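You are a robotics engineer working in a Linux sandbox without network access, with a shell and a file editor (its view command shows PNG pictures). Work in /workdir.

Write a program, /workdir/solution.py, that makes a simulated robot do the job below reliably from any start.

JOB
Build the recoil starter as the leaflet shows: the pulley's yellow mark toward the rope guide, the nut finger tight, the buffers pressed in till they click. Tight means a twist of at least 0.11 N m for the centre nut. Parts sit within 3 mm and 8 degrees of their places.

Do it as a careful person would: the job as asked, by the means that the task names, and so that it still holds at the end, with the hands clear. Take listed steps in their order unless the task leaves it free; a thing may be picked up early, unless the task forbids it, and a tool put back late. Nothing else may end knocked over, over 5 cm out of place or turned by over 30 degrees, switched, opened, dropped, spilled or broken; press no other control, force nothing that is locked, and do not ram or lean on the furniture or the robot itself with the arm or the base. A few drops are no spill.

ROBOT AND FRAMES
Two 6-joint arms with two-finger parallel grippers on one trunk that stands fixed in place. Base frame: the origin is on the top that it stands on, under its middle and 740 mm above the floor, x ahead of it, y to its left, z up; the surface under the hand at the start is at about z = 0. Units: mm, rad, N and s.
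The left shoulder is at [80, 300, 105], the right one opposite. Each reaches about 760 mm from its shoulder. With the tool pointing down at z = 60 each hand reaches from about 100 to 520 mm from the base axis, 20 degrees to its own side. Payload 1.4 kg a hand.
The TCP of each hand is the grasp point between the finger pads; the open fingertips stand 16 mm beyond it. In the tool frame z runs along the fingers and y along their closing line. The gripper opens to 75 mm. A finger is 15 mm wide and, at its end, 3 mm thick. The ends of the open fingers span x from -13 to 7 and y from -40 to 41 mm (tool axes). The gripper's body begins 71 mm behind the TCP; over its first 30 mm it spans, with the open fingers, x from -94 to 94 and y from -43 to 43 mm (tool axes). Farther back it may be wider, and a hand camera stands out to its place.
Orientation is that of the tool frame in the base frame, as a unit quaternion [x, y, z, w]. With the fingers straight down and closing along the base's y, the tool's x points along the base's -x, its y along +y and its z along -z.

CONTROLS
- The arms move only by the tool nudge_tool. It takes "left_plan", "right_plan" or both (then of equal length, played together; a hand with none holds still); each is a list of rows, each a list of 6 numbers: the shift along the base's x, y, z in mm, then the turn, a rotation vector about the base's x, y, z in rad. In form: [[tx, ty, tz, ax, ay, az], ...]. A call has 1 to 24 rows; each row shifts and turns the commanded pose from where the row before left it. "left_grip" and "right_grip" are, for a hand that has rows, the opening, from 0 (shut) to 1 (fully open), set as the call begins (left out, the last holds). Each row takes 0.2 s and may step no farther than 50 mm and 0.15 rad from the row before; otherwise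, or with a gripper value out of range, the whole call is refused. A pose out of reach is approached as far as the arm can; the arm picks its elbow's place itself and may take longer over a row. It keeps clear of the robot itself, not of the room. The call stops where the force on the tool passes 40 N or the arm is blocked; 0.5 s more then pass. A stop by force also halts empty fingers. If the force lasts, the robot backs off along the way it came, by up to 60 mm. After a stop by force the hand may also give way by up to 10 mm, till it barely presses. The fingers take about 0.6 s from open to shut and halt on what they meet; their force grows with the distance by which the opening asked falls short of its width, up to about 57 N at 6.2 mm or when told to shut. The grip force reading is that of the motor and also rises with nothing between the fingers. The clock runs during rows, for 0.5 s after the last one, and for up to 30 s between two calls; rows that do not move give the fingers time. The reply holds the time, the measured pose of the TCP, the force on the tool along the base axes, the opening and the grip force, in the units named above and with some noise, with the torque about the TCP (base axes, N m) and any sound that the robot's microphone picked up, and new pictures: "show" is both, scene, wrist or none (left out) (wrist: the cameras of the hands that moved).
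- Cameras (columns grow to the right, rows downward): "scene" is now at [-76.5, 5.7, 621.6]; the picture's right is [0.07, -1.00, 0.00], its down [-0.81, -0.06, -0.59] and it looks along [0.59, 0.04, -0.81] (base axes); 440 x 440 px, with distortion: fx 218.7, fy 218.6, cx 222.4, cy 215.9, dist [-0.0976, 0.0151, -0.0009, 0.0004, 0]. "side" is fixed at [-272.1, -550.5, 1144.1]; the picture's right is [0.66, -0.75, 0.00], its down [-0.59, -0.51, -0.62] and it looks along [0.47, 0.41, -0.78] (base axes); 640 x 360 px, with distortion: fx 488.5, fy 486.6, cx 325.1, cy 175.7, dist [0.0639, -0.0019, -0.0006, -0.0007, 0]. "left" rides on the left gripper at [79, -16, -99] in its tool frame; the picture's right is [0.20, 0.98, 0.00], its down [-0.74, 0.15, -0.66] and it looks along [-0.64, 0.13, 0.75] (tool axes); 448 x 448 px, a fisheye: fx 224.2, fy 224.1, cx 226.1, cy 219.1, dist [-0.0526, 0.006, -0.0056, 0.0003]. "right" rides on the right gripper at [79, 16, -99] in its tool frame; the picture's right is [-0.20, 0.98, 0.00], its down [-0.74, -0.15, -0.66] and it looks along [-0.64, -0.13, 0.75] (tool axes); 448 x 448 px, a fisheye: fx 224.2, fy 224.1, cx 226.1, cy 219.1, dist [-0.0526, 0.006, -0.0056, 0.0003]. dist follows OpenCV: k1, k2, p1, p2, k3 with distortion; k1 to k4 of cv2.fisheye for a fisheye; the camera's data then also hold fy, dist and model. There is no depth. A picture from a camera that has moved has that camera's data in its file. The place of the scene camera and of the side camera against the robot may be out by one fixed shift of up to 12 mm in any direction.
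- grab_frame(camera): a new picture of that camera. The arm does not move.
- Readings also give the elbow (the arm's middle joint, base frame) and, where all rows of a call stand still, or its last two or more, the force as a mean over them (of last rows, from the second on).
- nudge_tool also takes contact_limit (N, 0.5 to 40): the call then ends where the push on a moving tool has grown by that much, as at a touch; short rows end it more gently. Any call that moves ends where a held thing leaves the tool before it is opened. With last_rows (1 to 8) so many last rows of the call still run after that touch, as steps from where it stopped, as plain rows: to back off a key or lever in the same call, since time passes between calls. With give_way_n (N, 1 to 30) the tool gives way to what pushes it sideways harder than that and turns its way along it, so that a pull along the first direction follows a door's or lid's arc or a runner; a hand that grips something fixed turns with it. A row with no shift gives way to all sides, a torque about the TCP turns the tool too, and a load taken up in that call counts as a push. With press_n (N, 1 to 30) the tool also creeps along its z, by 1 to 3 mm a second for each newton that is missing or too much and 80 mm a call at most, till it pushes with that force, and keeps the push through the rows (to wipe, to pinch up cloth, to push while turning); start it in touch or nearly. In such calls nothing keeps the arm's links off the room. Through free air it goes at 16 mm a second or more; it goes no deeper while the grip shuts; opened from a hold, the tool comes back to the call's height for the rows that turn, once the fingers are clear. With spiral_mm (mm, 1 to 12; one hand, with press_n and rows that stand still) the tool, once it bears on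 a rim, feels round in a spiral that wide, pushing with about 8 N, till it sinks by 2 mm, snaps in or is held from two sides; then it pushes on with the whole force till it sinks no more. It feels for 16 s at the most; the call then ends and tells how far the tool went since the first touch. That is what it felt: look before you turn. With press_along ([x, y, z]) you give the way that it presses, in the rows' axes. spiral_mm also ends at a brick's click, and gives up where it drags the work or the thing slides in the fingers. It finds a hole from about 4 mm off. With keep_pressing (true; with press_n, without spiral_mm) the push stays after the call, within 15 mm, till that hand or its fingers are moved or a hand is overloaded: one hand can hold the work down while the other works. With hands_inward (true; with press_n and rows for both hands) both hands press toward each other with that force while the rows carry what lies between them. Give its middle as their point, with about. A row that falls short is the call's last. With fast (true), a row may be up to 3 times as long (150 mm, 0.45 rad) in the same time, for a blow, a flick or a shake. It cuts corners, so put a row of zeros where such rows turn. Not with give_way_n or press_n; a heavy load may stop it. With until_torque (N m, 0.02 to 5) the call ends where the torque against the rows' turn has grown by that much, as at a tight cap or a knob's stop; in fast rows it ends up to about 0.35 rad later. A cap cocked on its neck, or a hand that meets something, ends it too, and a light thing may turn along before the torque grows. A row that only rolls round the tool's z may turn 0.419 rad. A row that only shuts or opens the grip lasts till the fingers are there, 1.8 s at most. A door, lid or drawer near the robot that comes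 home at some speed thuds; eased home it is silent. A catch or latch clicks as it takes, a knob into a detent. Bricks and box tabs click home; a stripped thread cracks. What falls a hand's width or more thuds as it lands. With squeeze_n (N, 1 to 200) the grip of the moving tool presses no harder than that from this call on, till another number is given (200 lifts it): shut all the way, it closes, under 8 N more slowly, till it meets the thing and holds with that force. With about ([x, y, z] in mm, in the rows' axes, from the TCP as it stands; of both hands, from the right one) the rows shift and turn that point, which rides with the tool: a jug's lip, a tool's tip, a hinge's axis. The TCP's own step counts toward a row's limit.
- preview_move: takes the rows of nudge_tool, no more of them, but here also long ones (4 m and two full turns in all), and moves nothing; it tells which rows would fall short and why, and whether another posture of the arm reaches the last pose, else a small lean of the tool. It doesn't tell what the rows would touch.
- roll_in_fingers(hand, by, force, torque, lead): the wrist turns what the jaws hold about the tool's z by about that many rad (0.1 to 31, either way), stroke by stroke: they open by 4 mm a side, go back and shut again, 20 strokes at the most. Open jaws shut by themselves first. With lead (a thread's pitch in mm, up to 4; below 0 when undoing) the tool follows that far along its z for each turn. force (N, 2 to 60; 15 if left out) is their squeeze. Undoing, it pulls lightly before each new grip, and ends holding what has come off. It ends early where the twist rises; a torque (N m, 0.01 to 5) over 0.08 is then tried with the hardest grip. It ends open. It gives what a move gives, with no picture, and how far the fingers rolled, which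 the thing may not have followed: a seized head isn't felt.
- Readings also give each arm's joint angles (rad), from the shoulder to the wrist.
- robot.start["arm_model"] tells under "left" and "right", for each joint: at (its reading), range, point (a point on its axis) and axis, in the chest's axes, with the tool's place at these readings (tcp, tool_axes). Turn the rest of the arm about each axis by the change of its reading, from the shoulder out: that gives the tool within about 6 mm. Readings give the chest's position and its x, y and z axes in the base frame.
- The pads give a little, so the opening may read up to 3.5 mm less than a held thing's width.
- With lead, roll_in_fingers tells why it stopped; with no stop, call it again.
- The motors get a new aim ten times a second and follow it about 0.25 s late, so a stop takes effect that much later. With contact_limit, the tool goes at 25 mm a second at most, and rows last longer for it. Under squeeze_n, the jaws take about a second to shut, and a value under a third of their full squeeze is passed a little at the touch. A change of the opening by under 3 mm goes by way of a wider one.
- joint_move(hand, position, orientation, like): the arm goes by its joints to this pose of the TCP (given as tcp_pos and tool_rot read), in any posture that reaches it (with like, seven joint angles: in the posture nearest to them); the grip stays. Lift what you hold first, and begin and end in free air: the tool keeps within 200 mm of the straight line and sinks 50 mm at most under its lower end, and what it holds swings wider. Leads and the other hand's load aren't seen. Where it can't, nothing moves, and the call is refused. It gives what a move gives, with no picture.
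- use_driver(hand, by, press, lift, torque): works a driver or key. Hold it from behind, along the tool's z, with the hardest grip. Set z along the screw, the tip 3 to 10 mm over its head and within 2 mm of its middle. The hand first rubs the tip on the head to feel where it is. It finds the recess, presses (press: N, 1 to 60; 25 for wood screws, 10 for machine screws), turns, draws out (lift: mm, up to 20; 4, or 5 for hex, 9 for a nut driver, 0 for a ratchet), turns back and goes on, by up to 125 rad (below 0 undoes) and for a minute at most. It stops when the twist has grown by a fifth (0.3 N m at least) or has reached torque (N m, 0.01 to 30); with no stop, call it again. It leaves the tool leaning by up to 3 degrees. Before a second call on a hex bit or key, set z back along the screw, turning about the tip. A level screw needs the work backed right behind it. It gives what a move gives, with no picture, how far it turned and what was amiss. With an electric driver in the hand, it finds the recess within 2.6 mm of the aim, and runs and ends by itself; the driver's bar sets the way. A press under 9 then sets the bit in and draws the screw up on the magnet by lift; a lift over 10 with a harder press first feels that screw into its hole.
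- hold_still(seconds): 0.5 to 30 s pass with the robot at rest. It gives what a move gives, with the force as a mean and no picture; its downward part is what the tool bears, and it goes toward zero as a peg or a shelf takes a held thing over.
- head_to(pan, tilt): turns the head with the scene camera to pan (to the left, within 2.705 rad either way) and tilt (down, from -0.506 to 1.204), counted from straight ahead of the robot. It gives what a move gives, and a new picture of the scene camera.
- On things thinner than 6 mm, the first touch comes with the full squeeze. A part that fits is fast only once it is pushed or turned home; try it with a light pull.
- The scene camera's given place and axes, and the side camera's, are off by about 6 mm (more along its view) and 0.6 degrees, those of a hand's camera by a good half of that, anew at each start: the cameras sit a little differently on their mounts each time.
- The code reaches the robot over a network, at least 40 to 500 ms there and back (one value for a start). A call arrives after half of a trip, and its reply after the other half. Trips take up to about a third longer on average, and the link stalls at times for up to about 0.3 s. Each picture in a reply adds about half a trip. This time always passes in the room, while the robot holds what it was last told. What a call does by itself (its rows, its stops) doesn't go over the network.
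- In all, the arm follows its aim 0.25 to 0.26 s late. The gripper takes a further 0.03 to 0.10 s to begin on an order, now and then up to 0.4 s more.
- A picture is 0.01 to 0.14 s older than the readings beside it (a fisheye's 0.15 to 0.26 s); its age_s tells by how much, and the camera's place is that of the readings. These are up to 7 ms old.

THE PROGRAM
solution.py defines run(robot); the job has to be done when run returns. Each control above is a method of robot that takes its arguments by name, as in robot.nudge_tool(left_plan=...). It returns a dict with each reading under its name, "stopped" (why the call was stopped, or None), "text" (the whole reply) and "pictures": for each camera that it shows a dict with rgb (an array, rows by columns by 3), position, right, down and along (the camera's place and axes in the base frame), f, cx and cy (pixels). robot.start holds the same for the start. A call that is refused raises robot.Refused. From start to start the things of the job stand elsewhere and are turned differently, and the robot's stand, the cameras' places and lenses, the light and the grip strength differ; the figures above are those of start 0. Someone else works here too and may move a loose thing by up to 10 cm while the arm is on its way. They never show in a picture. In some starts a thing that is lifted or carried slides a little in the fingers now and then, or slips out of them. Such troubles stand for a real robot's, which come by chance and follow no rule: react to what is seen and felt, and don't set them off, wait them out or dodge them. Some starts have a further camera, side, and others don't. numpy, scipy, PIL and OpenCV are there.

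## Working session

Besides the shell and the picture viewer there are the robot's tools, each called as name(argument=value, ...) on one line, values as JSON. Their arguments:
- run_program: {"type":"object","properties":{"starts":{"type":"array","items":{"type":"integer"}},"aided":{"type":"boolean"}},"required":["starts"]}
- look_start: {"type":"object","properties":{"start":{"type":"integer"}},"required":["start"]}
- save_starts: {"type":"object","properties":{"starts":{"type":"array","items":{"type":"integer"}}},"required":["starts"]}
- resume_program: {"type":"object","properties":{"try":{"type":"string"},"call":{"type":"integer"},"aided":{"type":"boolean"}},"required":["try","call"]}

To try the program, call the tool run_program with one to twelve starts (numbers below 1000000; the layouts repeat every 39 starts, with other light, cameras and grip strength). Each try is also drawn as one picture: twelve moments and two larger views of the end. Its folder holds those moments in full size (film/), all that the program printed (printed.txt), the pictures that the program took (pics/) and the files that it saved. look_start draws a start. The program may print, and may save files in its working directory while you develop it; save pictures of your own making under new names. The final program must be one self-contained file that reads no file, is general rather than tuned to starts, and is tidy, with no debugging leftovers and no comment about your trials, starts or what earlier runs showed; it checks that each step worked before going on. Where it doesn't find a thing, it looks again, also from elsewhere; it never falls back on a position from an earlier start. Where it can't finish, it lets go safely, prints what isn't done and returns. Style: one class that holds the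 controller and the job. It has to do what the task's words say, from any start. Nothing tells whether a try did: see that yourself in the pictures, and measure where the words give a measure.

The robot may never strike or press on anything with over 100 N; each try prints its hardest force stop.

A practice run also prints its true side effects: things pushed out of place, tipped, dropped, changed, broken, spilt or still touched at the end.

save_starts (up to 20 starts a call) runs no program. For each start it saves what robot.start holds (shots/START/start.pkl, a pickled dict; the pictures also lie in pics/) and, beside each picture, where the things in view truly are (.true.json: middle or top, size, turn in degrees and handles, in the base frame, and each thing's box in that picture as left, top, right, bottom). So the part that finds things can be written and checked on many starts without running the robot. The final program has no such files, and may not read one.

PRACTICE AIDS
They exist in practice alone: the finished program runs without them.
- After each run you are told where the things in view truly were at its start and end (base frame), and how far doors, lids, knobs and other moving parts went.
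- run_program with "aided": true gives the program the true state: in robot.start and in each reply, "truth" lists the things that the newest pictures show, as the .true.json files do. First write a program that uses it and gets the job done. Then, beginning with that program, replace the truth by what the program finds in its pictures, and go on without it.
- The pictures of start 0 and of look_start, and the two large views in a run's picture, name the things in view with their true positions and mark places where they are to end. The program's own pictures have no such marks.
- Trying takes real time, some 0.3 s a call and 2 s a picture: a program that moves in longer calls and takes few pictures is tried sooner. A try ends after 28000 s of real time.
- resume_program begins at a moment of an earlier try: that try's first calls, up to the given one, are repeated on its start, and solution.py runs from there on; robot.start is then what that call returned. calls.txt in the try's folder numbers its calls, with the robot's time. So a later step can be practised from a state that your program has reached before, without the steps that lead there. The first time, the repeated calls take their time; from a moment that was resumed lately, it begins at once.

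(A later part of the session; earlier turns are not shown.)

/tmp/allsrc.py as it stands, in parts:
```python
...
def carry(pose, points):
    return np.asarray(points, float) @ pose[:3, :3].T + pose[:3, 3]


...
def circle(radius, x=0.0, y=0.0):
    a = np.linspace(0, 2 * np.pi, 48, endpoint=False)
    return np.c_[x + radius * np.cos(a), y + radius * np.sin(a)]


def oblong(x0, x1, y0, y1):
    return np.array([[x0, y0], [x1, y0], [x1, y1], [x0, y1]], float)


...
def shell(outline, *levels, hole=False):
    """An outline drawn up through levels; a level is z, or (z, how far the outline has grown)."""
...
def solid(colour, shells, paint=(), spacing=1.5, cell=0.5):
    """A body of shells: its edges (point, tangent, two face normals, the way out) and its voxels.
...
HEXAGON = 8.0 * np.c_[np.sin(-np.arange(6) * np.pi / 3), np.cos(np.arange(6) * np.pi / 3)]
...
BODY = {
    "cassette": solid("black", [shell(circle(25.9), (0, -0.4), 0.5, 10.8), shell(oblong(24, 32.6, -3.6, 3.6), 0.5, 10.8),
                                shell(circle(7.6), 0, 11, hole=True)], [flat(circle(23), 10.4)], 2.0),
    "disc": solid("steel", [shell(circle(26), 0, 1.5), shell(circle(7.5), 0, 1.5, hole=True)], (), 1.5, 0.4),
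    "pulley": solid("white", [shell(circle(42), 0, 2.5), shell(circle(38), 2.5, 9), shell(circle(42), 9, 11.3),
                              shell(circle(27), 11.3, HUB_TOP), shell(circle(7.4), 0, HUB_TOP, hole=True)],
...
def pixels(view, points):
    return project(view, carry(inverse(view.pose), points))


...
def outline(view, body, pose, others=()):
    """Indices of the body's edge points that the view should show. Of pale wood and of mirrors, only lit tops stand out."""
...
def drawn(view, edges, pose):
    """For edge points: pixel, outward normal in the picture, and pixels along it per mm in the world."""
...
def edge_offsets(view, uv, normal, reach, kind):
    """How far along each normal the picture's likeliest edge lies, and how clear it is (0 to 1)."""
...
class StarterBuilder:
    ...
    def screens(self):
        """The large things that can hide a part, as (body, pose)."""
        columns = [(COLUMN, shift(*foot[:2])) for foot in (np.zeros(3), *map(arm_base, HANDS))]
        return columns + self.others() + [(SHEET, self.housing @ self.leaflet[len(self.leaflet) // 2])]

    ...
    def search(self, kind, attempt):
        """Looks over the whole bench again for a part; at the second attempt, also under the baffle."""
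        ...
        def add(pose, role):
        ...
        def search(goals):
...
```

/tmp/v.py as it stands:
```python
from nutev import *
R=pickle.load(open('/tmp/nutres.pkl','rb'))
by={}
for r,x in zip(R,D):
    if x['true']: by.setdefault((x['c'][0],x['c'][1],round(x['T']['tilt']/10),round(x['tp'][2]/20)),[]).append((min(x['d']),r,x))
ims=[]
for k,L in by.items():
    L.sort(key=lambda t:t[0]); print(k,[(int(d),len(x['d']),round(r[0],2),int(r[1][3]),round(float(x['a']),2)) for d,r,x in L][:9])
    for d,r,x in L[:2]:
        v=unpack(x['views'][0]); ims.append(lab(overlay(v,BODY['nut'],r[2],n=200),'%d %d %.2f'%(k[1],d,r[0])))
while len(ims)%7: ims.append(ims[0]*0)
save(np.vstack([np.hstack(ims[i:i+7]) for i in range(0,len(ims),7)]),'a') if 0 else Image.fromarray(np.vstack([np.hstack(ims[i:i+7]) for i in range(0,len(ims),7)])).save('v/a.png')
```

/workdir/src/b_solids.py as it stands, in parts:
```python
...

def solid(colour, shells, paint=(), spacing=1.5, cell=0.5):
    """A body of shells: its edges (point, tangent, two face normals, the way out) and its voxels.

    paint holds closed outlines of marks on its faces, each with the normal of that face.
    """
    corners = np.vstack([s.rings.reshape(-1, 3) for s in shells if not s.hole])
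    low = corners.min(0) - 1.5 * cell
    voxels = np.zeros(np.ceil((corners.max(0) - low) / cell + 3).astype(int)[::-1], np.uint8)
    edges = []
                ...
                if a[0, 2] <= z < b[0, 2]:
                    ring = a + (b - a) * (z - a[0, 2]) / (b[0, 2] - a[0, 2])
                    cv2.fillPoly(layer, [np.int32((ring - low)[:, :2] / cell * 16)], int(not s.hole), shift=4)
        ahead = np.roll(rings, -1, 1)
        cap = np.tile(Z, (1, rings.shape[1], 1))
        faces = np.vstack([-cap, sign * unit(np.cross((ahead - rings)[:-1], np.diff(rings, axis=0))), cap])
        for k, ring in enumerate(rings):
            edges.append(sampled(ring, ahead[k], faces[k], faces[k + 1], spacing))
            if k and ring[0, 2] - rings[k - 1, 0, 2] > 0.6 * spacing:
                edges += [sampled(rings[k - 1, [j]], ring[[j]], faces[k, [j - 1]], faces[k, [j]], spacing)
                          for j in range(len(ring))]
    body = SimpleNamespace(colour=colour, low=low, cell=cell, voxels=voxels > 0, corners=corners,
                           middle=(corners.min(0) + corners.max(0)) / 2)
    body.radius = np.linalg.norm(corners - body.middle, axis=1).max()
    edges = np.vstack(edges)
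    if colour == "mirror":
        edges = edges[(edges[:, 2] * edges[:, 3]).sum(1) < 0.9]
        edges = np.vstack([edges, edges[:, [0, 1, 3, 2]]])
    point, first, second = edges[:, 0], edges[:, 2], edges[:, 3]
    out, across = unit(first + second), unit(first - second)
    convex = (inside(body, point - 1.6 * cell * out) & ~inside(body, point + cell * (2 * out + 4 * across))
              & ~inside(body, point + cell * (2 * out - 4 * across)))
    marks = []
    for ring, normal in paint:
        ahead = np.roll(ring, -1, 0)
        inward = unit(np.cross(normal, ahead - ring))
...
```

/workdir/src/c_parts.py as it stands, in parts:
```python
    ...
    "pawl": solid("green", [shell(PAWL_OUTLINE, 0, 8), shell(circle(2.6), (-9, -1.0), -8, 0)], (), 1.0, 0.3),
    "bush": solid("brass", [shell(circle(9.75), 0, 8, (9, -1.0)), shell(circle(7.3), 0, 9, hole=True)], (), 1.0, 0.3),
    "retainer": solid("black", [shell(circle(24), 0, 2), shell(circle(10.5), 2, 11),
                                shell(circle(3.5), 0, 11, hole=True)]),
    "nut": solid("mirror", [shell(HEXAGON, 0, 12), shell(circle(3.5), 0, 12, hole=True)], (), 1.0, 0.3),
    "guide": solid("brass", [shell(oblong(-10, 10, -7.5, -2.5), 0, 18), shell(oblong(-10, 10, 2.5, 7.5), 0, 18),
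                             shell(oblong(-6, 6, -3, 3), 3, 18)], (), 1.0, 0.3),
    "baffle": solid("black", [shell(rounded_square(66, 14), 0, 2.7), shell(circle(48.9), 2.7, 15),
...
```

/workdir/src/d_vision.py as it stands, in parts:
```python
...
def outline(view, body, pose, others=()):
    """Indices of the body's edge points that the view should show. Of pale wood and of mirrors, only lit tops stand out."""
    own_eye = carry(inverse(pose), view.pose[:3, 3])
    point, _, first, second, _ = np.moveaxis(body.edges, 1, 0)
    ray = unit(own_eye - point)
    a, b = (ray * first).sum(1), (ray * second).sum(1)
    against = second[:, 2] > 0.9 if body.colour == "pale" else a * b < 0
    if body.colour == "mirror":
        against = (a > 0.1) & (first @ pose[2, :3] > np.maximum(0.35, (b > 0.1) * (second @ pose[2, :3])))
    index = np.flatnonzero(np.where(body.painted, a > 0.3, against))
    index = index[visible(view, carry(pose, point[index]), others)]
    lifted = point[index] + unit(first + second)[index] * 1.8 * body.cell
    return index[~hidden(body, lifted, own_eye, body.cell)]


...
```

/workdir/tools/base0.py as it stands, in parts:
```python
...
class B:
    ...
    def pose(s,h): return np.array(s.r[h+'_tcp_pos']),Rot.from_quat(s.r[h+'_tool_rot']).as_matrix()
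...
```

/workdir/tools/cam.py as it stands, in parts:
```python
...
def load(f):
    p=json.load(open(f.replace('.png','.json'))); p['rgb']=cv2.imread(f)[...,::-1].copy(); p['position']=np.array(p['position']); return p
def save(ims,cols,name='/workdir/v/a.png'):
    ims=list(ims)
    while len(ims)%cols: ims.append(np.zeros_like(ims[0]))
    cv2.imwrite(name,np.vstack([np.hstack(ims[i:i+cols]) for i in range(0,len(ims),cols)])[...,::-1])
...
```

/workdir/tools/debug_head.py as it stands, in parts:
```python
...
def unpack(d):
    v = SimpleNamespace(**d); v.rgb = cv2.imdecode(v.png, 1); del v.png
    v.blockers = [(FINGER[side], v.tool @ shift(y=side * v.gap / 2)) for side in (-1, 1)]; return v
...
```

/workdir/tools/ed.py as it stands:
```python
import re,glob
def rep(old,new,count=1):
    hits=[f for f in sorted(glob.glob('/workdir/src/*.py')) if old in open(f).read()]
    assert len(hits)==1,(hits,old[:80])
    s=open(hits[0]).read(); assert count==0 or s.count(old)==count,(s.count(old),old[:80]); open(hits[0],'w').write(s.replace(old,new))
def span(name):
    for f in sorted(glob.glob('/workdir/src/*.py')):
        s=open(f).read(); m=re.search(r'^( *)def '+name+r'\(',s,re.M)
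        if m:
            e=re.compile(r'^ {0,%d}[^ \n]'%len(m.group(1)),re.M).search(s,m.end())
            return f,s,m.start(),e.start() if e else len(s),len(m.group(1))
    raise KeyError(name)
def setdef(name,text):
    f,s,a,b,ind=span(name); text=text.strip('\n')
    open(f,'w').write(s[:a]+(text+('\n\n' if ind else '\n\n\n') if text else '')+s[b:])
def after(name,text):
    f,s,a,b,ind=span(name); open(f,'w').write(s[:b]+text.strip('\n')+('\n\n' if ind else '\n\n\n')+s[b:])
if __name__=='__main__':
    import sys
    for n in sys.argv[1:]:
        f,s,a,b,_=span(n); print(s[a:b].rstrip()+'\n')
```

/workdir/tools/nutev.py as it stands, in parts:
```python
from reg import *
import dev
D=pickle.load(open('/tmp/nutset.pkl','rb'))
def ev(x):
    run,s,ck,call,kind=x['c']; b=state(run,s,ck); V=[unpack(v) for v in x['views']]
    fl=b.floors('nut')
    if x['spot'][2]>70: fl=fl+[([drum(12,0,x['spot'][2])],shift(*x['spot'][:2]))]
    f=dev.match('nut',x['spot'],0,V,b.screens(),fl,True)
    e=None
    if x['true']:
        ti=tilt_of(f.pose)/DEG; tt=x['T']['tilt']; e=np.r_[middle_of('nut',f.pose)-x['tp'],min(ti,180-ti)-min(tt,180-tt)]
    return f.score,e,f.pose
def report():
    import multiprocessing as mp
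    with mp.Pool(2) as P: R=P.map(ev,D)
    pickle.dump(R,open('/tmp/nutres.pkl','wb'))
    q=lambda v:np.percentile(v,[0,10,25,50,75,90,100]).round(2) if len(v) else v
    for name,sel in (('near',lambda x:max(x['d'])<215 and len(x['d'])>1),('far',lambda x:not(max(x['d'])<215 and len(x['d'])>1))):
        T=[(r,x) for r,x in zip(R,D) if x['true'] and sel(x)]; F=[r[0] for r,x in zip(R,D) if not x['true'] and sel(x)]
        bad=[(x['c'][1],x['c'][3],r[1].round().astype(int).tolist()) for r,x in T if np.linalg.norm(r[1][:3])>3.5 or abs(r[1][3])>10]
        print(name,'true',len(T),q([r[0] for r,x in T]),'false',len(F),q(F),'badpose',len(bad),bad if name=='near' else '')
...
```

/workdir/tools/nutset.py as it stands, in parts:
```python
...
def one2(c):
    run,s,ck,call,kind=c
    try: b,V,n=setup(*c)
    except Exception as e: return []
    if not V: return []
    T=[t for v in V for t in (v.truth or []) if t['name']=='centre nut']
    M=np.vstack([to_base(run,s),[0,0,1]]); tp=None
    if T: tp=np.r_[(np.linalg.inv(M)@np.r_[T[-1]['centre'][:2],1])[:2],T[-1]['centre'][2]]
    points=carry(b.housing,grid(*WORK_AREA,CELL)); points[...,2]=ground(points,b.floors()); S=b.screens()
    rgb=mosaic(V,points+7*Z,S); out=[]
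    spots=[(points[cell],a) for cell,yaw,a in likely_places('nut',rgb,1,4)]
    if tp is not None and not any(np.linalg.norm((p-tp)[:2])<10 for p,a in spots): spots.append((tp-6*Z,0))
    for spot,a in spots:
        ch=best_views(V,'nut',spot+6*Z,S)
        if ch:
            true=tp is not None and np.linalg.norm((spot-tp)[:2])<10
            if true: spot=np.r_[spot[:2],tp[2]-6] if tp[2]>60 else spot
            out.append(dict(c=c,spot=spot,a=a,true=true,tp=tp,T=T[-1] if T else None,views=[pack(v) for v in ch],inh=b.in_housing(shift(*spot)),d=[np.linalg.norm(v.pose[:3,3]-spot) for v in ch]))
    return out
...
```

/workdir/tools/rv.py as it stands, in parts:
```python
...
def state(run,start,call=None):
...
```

```bash
cd /workdir && cat > /tmp/s.py <<'E'
import glob,re,numpy as np
S={};H={};V={}
for f in glob.glob('/workdir/runs/040_start*/log.txt')+glob.glob('/workdir/runs/033_start*/log.txt'):
    for l in open(f):
        m=re.search(r'located (\S+) (\S+) \[ *(\S+) +(\S+) +(\S+?) *\]',l)
        if m: k=m[1]; sc=float(m[2]); S.setdefault((k,float(m[5])>26),[]).append(sc)
        m=re.search(r'in hand (\S+) (\S+)',l)
        if m: H.setdefault(k,[]).append(float(m[1]))
        m=re.search(r'hover (\S+) (\S+)',l)
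        if m: V.setdefault(k,[]).append(round(float(m[1])/sc,2))
for n,D in (('located',S),('inhand',H),('hover ratio',V)):
    print(n)
    for k in sorted(D): v=sorted(D[k]); print('  ',k,len(v),v[:6],np.median(v).round(2))
E
./py /tmp/s.py
```

```text
located
   ('baffle', False) 5 [0.64, 0.65, 0.68, 0.68, 0.71] 0.68
   ('baffle', True) 2 [0.53, 0.56] 0.55
   ('buffer', False) 11 [0.59, 0.69, 0.69, 0.7, 0.71, 0.73] 0.73
   ('buffer', True) 9 [0.67, 0.68, 0.69, 0.7, 0.72, 0.75] 0.72
   ('bush', False) 19 [0.33, 0.34, 0.35, 0.37, 0.37, 0.37] 0.46
   ('bush', True) 8 [0.25, 0.28, 0.29, 0.29, 0.34, 0.34] 0.32
   ('cassette', False) 14 [0.52, 0.59, 0.6, 0.6, 0.61, 0.62] 0.62
   ('cassette', True) 11 [0.31, 0.36, 0.39, 0.4, 0.41, 0.42] 0.42
   ('disc', False) 11 [0.63, 0.64, 0.65, 0.65, 0.68, 0.7] 0.7
   ('disc', True) 11 [0.76, 0.78, 0.78, 0.79, 0.8, 0.81] 0.81
   ('guide', False) 2 [0.41, 0.51] 0.46
   ('guide', True) 2 [0.36, 0.39] 0.38
   ('nut', False) 10 [0.21, 0.22, 0.23, 0.23, 0.26, 0.36] 0.31
   ('nut', True) 24 [0.31, 0.37, 0.38, 0.39, 0.4, 0.4] 0.44
   ('pawl', False) 68 [0.45, 0.51, 0.51, 0.51, 0.52, 0.53] 0.62
   ('pawl', True) 50 [0.57, 0.57, 0.58, 0.58, 0.6, 0.6] 0.73
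   ('pulley', False) 11 [0.47, 0.49, 0.54, 0.54, 0.56, 0.57] 0.57
   ('pulley', True) 11 [0.6, 0.61, 0.62, 0.62, 0.63, 0.63] 0.63
   ('retainer', False) 8 [0.55, 0.56, 0.63, 0.66, 0.67, 0.68] 0.66
   ('retainer', True) 8 [0.51, 0.53, 0.57, 0.62, 0.62, 0.64] 0.62
inhand
   baffle 2 [0.43, 0.55] 0.49
   buffer 9 [0.18, 0.19, 0.29, 0.32, 0.69, 0.7] 0.69
   bush 9 [0.38, 0.38, 0.39, 0.44, 0.47, 0.47] 0.47
   cassette 11 [0.35, 0.38, 0.38, 0.4, 0.41, 0.41] 0.41
   disc 11 [0.45, 0.51, 0.53, 0.55, 0.59, 0.6] 0.6
   guide 4 [0.25, 0.29, 0.29, 0.3] 0.29
   nut 5 [0.2, 0.22, 0.27, 0.31, 0.32] 0.27
   pawl 51 [0.19, 0.24, 0.24, 0.25, 0.32, 0.38] 0.54
   pulley 11 [0.5, 0.5, 0.5, 0.56, 0.57, 0.58] 0.58
   retainer 8 [0.45, 0.48, 0.52, 0.54, 0.55, 0.55] 0.55
hover ratio
   baffle 5 [0.87, 0.89, 0.96, 1.0, 1.02] 0.96
   buffer 12 [0.48, 0.57, 0.59, 0.6, 0.64, 0.65] 0.65
   bush 9 [1.04, 1.06, 1.07, 1.07, 1.07, 1.15] 1.07
   cassette 13 [0.79, 0.84, 0.88, 0.88, 0.89, 0.92] 0.95
   disc 11 [0.94, 0.94, 0.97, 0.98, 1.0, 1.0] 1.0
   guide 2 [0.53, 0.76] 0.64
   nut 15 [0.04, 0.04, 0.04, 0.05, 0.42, 0.43] 0.7
   pawl 69 [0.53, 0.72, 0.74, 0.75, 0.77, 0.77] 0.95
   pulley 11 [0.85, 0.93, 0.95, 0.96, 0.96, 1.0] 1.0
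   retainer 8 [0.68, 0.77, 0.8, 0.82, 0.82, 0.83] 0.82
```

```bash
cd /workdir && sed -i "s/t\['name'\]=='centre nut'/NAME.get(t['name'])==K/; s/'nut'/K/g; s#'/tmp/nutset.pkl'#'/tmp/%sset.pkl'%K#; s/^from reg import \*/from reg import *\nK=os.environ.get('K','nut')/" tools/nutset.py tools/nutev.py && sed -i "s/spots.append((tp-6\*Z,0))/spots.append((tp-BODY[K].middle[2]*Z,0))/; s/tp\[2\]-6\] if tp\[2\]>60/tp[2]-BODY[K].middle[2]] if tp[2]>35/" tools/nutset.py && sed -i "s/x\['spot'\]\[2\]>70/x['spot'][2]>30/; s/fl,True)/fl,bool(os.environ.get('TH')))/" tools/nutev.py && sed -i "s/'nut'/K/g" /tmp/v.py && K=bush ./py tools/nutset.py && K=guide ./py tools/nutset.py && K=bush ./py tools/nutev.py && K=guide ./py tools/nutev.py
```

```text
288 180 130
288 181 128
near true 38 [0.07 0.08 0.28 0.35 0.47 0.51 0.58] false 19 [0.13 0.15 0.17 0.19 0.21 0.25 0.27] badpose 7 [(4, 452, [-1, -1, 9, 90]), (0, 656, [2, -1, 7, 90]), (1, 991, [1, -1, -3, -19]), (1, 1122, [1, 1, 8, 90]), (13, 684, [1, 0, 7, 90]), (27, 870, [2, 0, 8, 90]), (31, 783, [1, 0, 7, 90])]
far true 92 [0.09 0.19 0.34 0.41 0.46 0.51 0.61] false 31 [0.1  0.13 0.17 0.23 0.39 0.47 0.59] badpose 43 
near true 7 [0.35 0.36 0.37 0.41 0.44 0.49 0.52] false 25 [0.09 0.11 0.12 0.16 0.19 0.22 0.27] badpose 1 [(24, 382, [1, 0, 0, 89])]
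far true 121 [0.24 0.37 0.42 0.47 0.54 0.63 0.65] false 28 [0.1  0.12 0.13 0.19 0.26 0.32 0.63] badpose 43 
```

```bash
cd /workdir && cat > /tmp/e1.py <<'E'
from ed import *
rep('''    if colour == "mirror":
        edges = edges[(edges[:, 2] * edges[:, 3]).sum(1) < 0.9]
        edges''','''    if shiny:
        edges''')
rep('''    if colour == "mirror":
        away''','''    if shiny:
        away''')
rep('''            if k and ring[0, 2] - rings[k - 1, 0, 2] > 0.6 * spacing:''','''            if k and ring[0, 2] - rings[k - 1, 0, 2] > 0.6 * spacing and not (shiny and s.hole):''')
rep('''def solid(colour, shells, paint=(), spacing=1.5, cell=0.5):''','''def solid(colour, shells, paint=(), spacing=1.5, cell=0.5, shiny=False):''')
rep('''SimpleNamespace(colour=colour, low=low,''','''SimpleNamespace(colour=colour, shiny=shiny, low=low,''')
rep('''    if body.colour == "mirror":
        against = (a > 0.1) & (first @ pose[2, :3] > np.maximum(0.35, (b > 0.1) * (second @ pose[2, :3])))
''','''    if body.shiny:
        on_top = (a > 0.1) & (first @ pose[2, :3] > np.maximum(0.35, (b > 0.1) * (second @ pose[2, :3])))
        against = np.where((first * second).sum(1) < 0.9, on_top, against & (a > 0))
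''')
rep('''Of pale wood and of mirrors, only''','''Of pale wood and of shiny metal, only''')
rep('''"nut": solid("mirror", [shell(HEXAGON, 0, 12), shell(circle(3.5), 0, 12, hole=True)], (), 1.0, 0.3),''','''"nut": solid("steel", [shell(HEXAGON, 0, 12), shell(circle(3.5), 0, 12, hole=True)], (), 1.0, 0.3, True),''')
rep('''[shell(circle(9.75), 0, 8, (9, -1.0)), shell(circle(7.3), 0, 9, hole=True)], (), 1.0, 0.3),''','''[shell(circle(9.75), 0, 9), shell(circle(7.3), 0, 9, hole=True)], (), 1.0, 0.3, True),''')
rep('''shell(oblong(-6, 6, -3, 3), 3, 18)], (), 1.0, 0.3),''','''shell(oblong(-6, 6, -3, 3), 3, 18)], (), 1.0, 0.3, True),''')
E
./py /tmp/e1.py; K=guide ./py tools/nutev.py;  K=guide ./py /tmp/v.py >/dev/null; mv v/a.png v/b.png; K=bush ./py tools/nutev.py; K=bush ./py /tmp/v.py > /dev/null
```

```text
near true 7 [0.27 0.27 0.28 0.31 0.34 0.36 0.37] false 25 [0.08 0.11 0.15 0.16 0.21 0.23 0.25] badpose 6 [(4, 579, [1, -1, -3, 90]), (1, 1083, [0, 0, -1, 90]), (1, 1264, [-2, -1, 0, 90]), (27, 200, [1, -1, -1, 90]), (3, 108, [1, 0, -3, 90]), (3, 144, [0, 0, -4, 90])]
far true 121 [0.25 0.32 0.34 0.38 0.43 0.5  0.54] false 28 [0.09 0.11 0.14 0.17 0.22 0.34 0.36] badpose 106 
near true 38 [0.06 0.07 0.19 0.27 0.36 0.38 0.4 ] false 19 [0.12 0.14 0.18 0.19 0.21 0.23 0.29] badpose 11 [(0, 566, [0, 0, -5, 0]), (1, 991, [1, -1, -8, -19]), (12, 695, [0, 0, -4, 0]), (13, 597, [-1, -1, -5, 0]), (21, 521, [1, -2, -3, 0]), (31, 694, [1, 0, -6, 0]), (7, 315, [1, -1, -3, 1]), (7, 574, [0, -1, -6, 0]), (7, 694, [3, 2, 3, 73]), (7, 725, [0, -1, -5, 0]), (7, 756, [2, 1, 3, 90])]
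far true 92 [0.09 0.17 0.31 0.35 0.41 0.49 0.66] false 31 [0.1  0.13 0.16 0.23 0.32 0.39 0.51] badpose 71 
```

View /workdir/v/a.png

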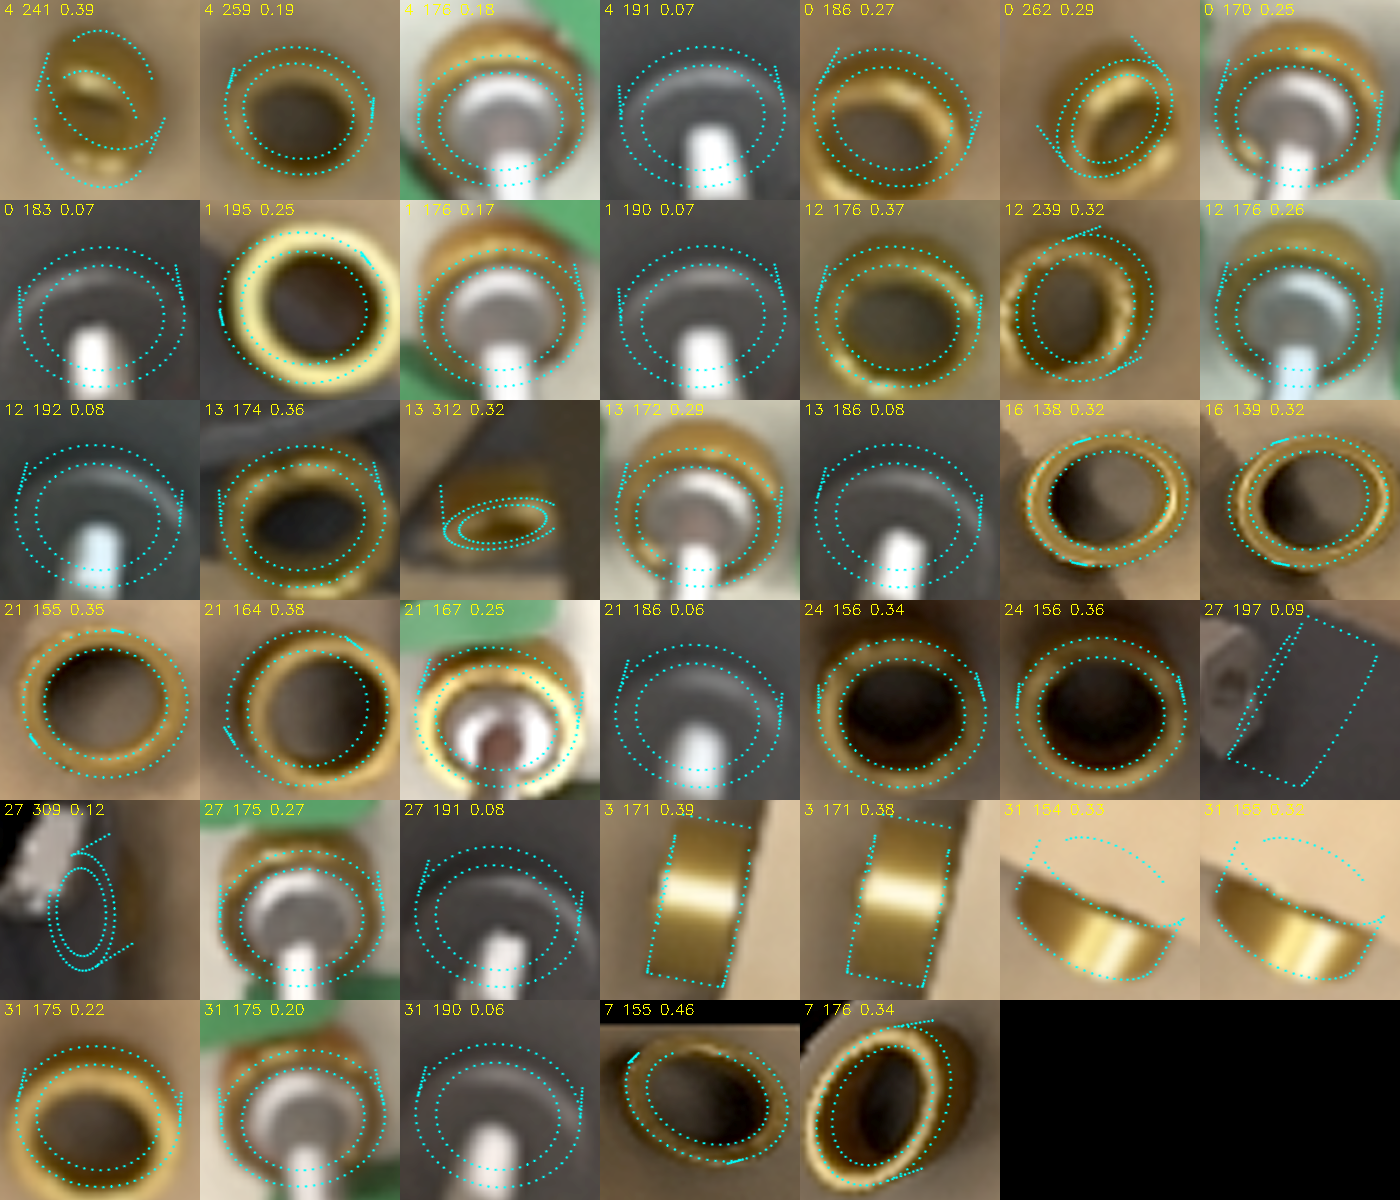

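View /workdir/v/b.png

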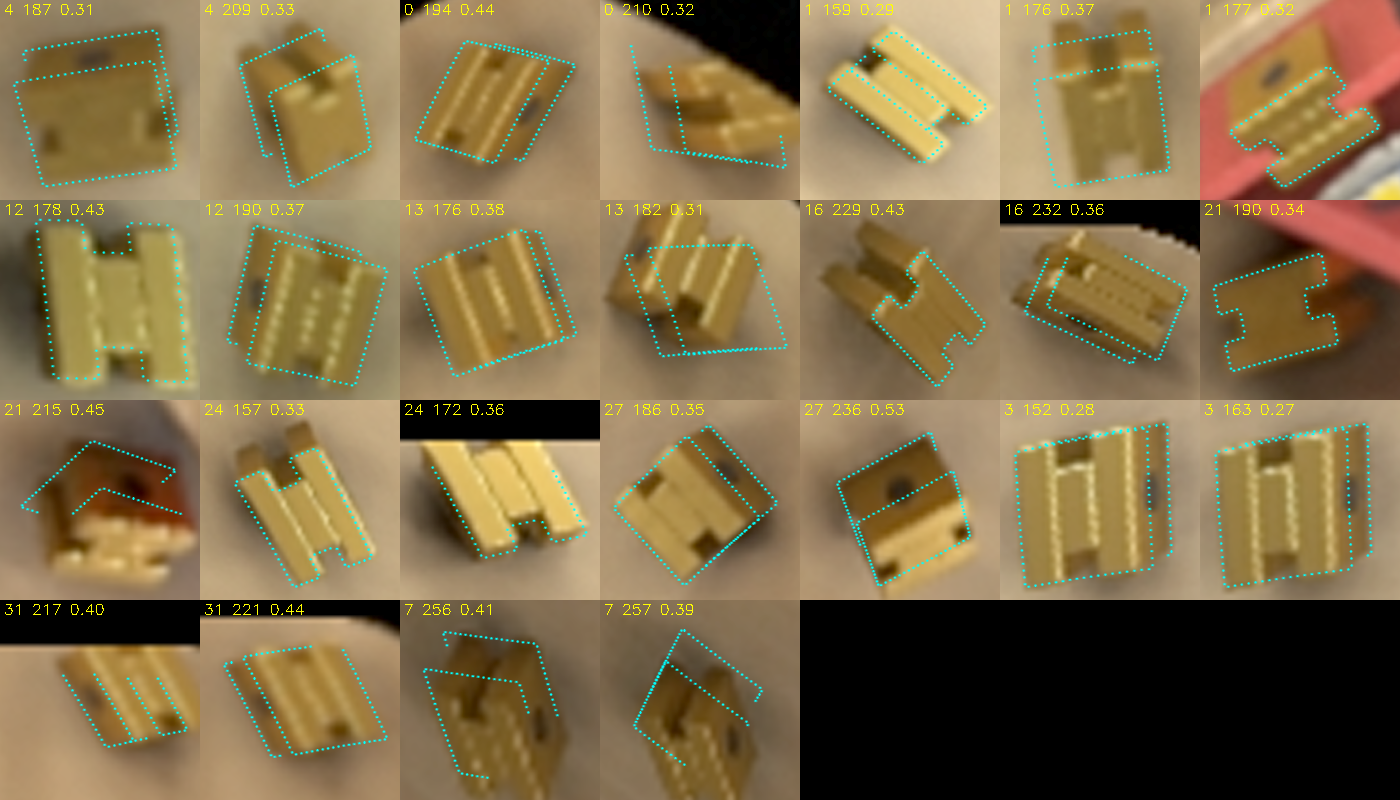

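```bash
cd /workdir && cat > /tmp/e1.py <<'E'
from ed import *
rep('''[shell(circle(9.75), 0, 9), shell(circle(7.3), 0, 9, hole=True)], (), 1.0, 0.3, True),''','''[shell(circle(9.75), 0, 8, (9, -1.0)), shell(circle(7.3), 0, 9, hole=True)], (), 1.0, 0.3),''')
rep('''shell(oblong(-6, 6, -3, 3), 3, 18)], (), 1.0, 0.3, True),''','''shell(oblong(-6, 6, -3, 3), 3, 18)], (), 1.0, 0.3),''')
rep('''        on_top = (a > 0.1) & (first @ pose[2, :3] > np.maximum(0.35, (b > 0.1) * (second @ pose[2, :3])))
        against = np.where((first * second).sum(1) < 0.9, on_top, against & (a > 0))
''','''        against = (a > 0.1) & (first @ pose[2, :3] > np.maximum(0.35, (b > 0.1) * (second @ pose[2, :3])))
''')
E
./py /tmp/e1.py; cat > /tmp/v.py <<'E'
from nutev import *
R=pickle.load(open('/tmp/nutres.pkl','rb'))
def ov(view,body,pose,others,n=230):
    c=pixels(view,carry(pose,body.middle)); half=max(12,1.25*np.abs(pixels(view,carry(pose,body.corners))-c).max())
    s=n/(2*half); M=np.array([[s,0,n/2-s*c[0]],[0,s,n/2-s*c[1]]])
    im=cv2.warpAffine(view.rgb,M,(n,n),flags=cv2.INTER_CUBIC)
    e=body.edges[outline(view,body,pose,others)]
    if len(e)>3:
      uv,nm,g=drawn(view,e,pose); off,cl=edge_offsets(view,uv,nm,2,body.colour)
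      for u,m,o,c in zip(uv,nm,off,cl):
        cv2.circle(im,tuple(np.int32((u*s+M[:,2])*16)),10,(0,255,255),-1,cv2.LINE_AA,4)
        cv2.circle(im,tuple(np.int32(((u+m*o)*s+M[:,2])*16)),int(50*c),(255,0,255),-1,cv2.LINE_AA,4)
    return im
ims=[]; seen=set()
for r,x in sorted(zip(R,D),key=lambda p:p[0][0]):
    k=(x['c'][1],x['true'] and round(x['tp'][2]/20))
    if x['true'] and x['c'][4]==K and max(x['d'])<215 and k not in seen:
        seen.add(k); b=state(*x['c'][:3])
        ims+=[lab(ov(unpack(v),BODY[K],r[2],b.screens()),'%d %.2f'%(k[0],r[0])) for v in x['views'][:2]]
ims=ims[:24]
while len(ims)%6: ims.append(ims[0]*0)
Image.fromarray(np.vstack([np.hstack(ims[i:i+6]) for i in range(0,len(ims),6)])).save('v/a.png')
E
sed -i "s/^D=pickle.load(\(.*\))$/D=[x for x in pickle.load(\1) if not (K=='bush' and x['true'] and x['tp'][2]>50 and x['c'][4]!='bush')]/" tools/nutev.py; TH=1 K=guide ./py tools/nutev.py; TH=1 K=bush ./py tools/nutev.py; K=bush ./py /tmp/v.py
```

```text
near true 7 [0.35 0.36 0.37 0.41 0.44 0.49 0.52] false 25 [0.09 0.11 0.12 0.19 0.21 0.22 0.27] badpose 1 [(24, 382, [1, 0, 0, 89])]
far true 121 [0.24 0.37 0.42 0.47 0.54 0.63 0.65] false 28 [0.1  0.12 0.13 0.19 0.26 0.32 0.63] badpose 43 
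near true 30 [0.25 0.29 0.34 0.37 0.49 0.52 0.58] false 19 [0.13 0.17 0.2  0.21 0.25 0.27 0.29] badpose 4 [(1, 991, [1, -1, -3, -19]), (7, 574, [-1, -1, -1, 16]), (7, 694, [-1, 0, -1, 11]), (7, 787, [0, 0, 0, 13])]
far true 92 [0.09 0.19 0.34 0.41 0.46 0.51 0.61] false 31 [0.1  0.13 0.17 0.24 0.39 0.47 0.59] badpose 43 
```

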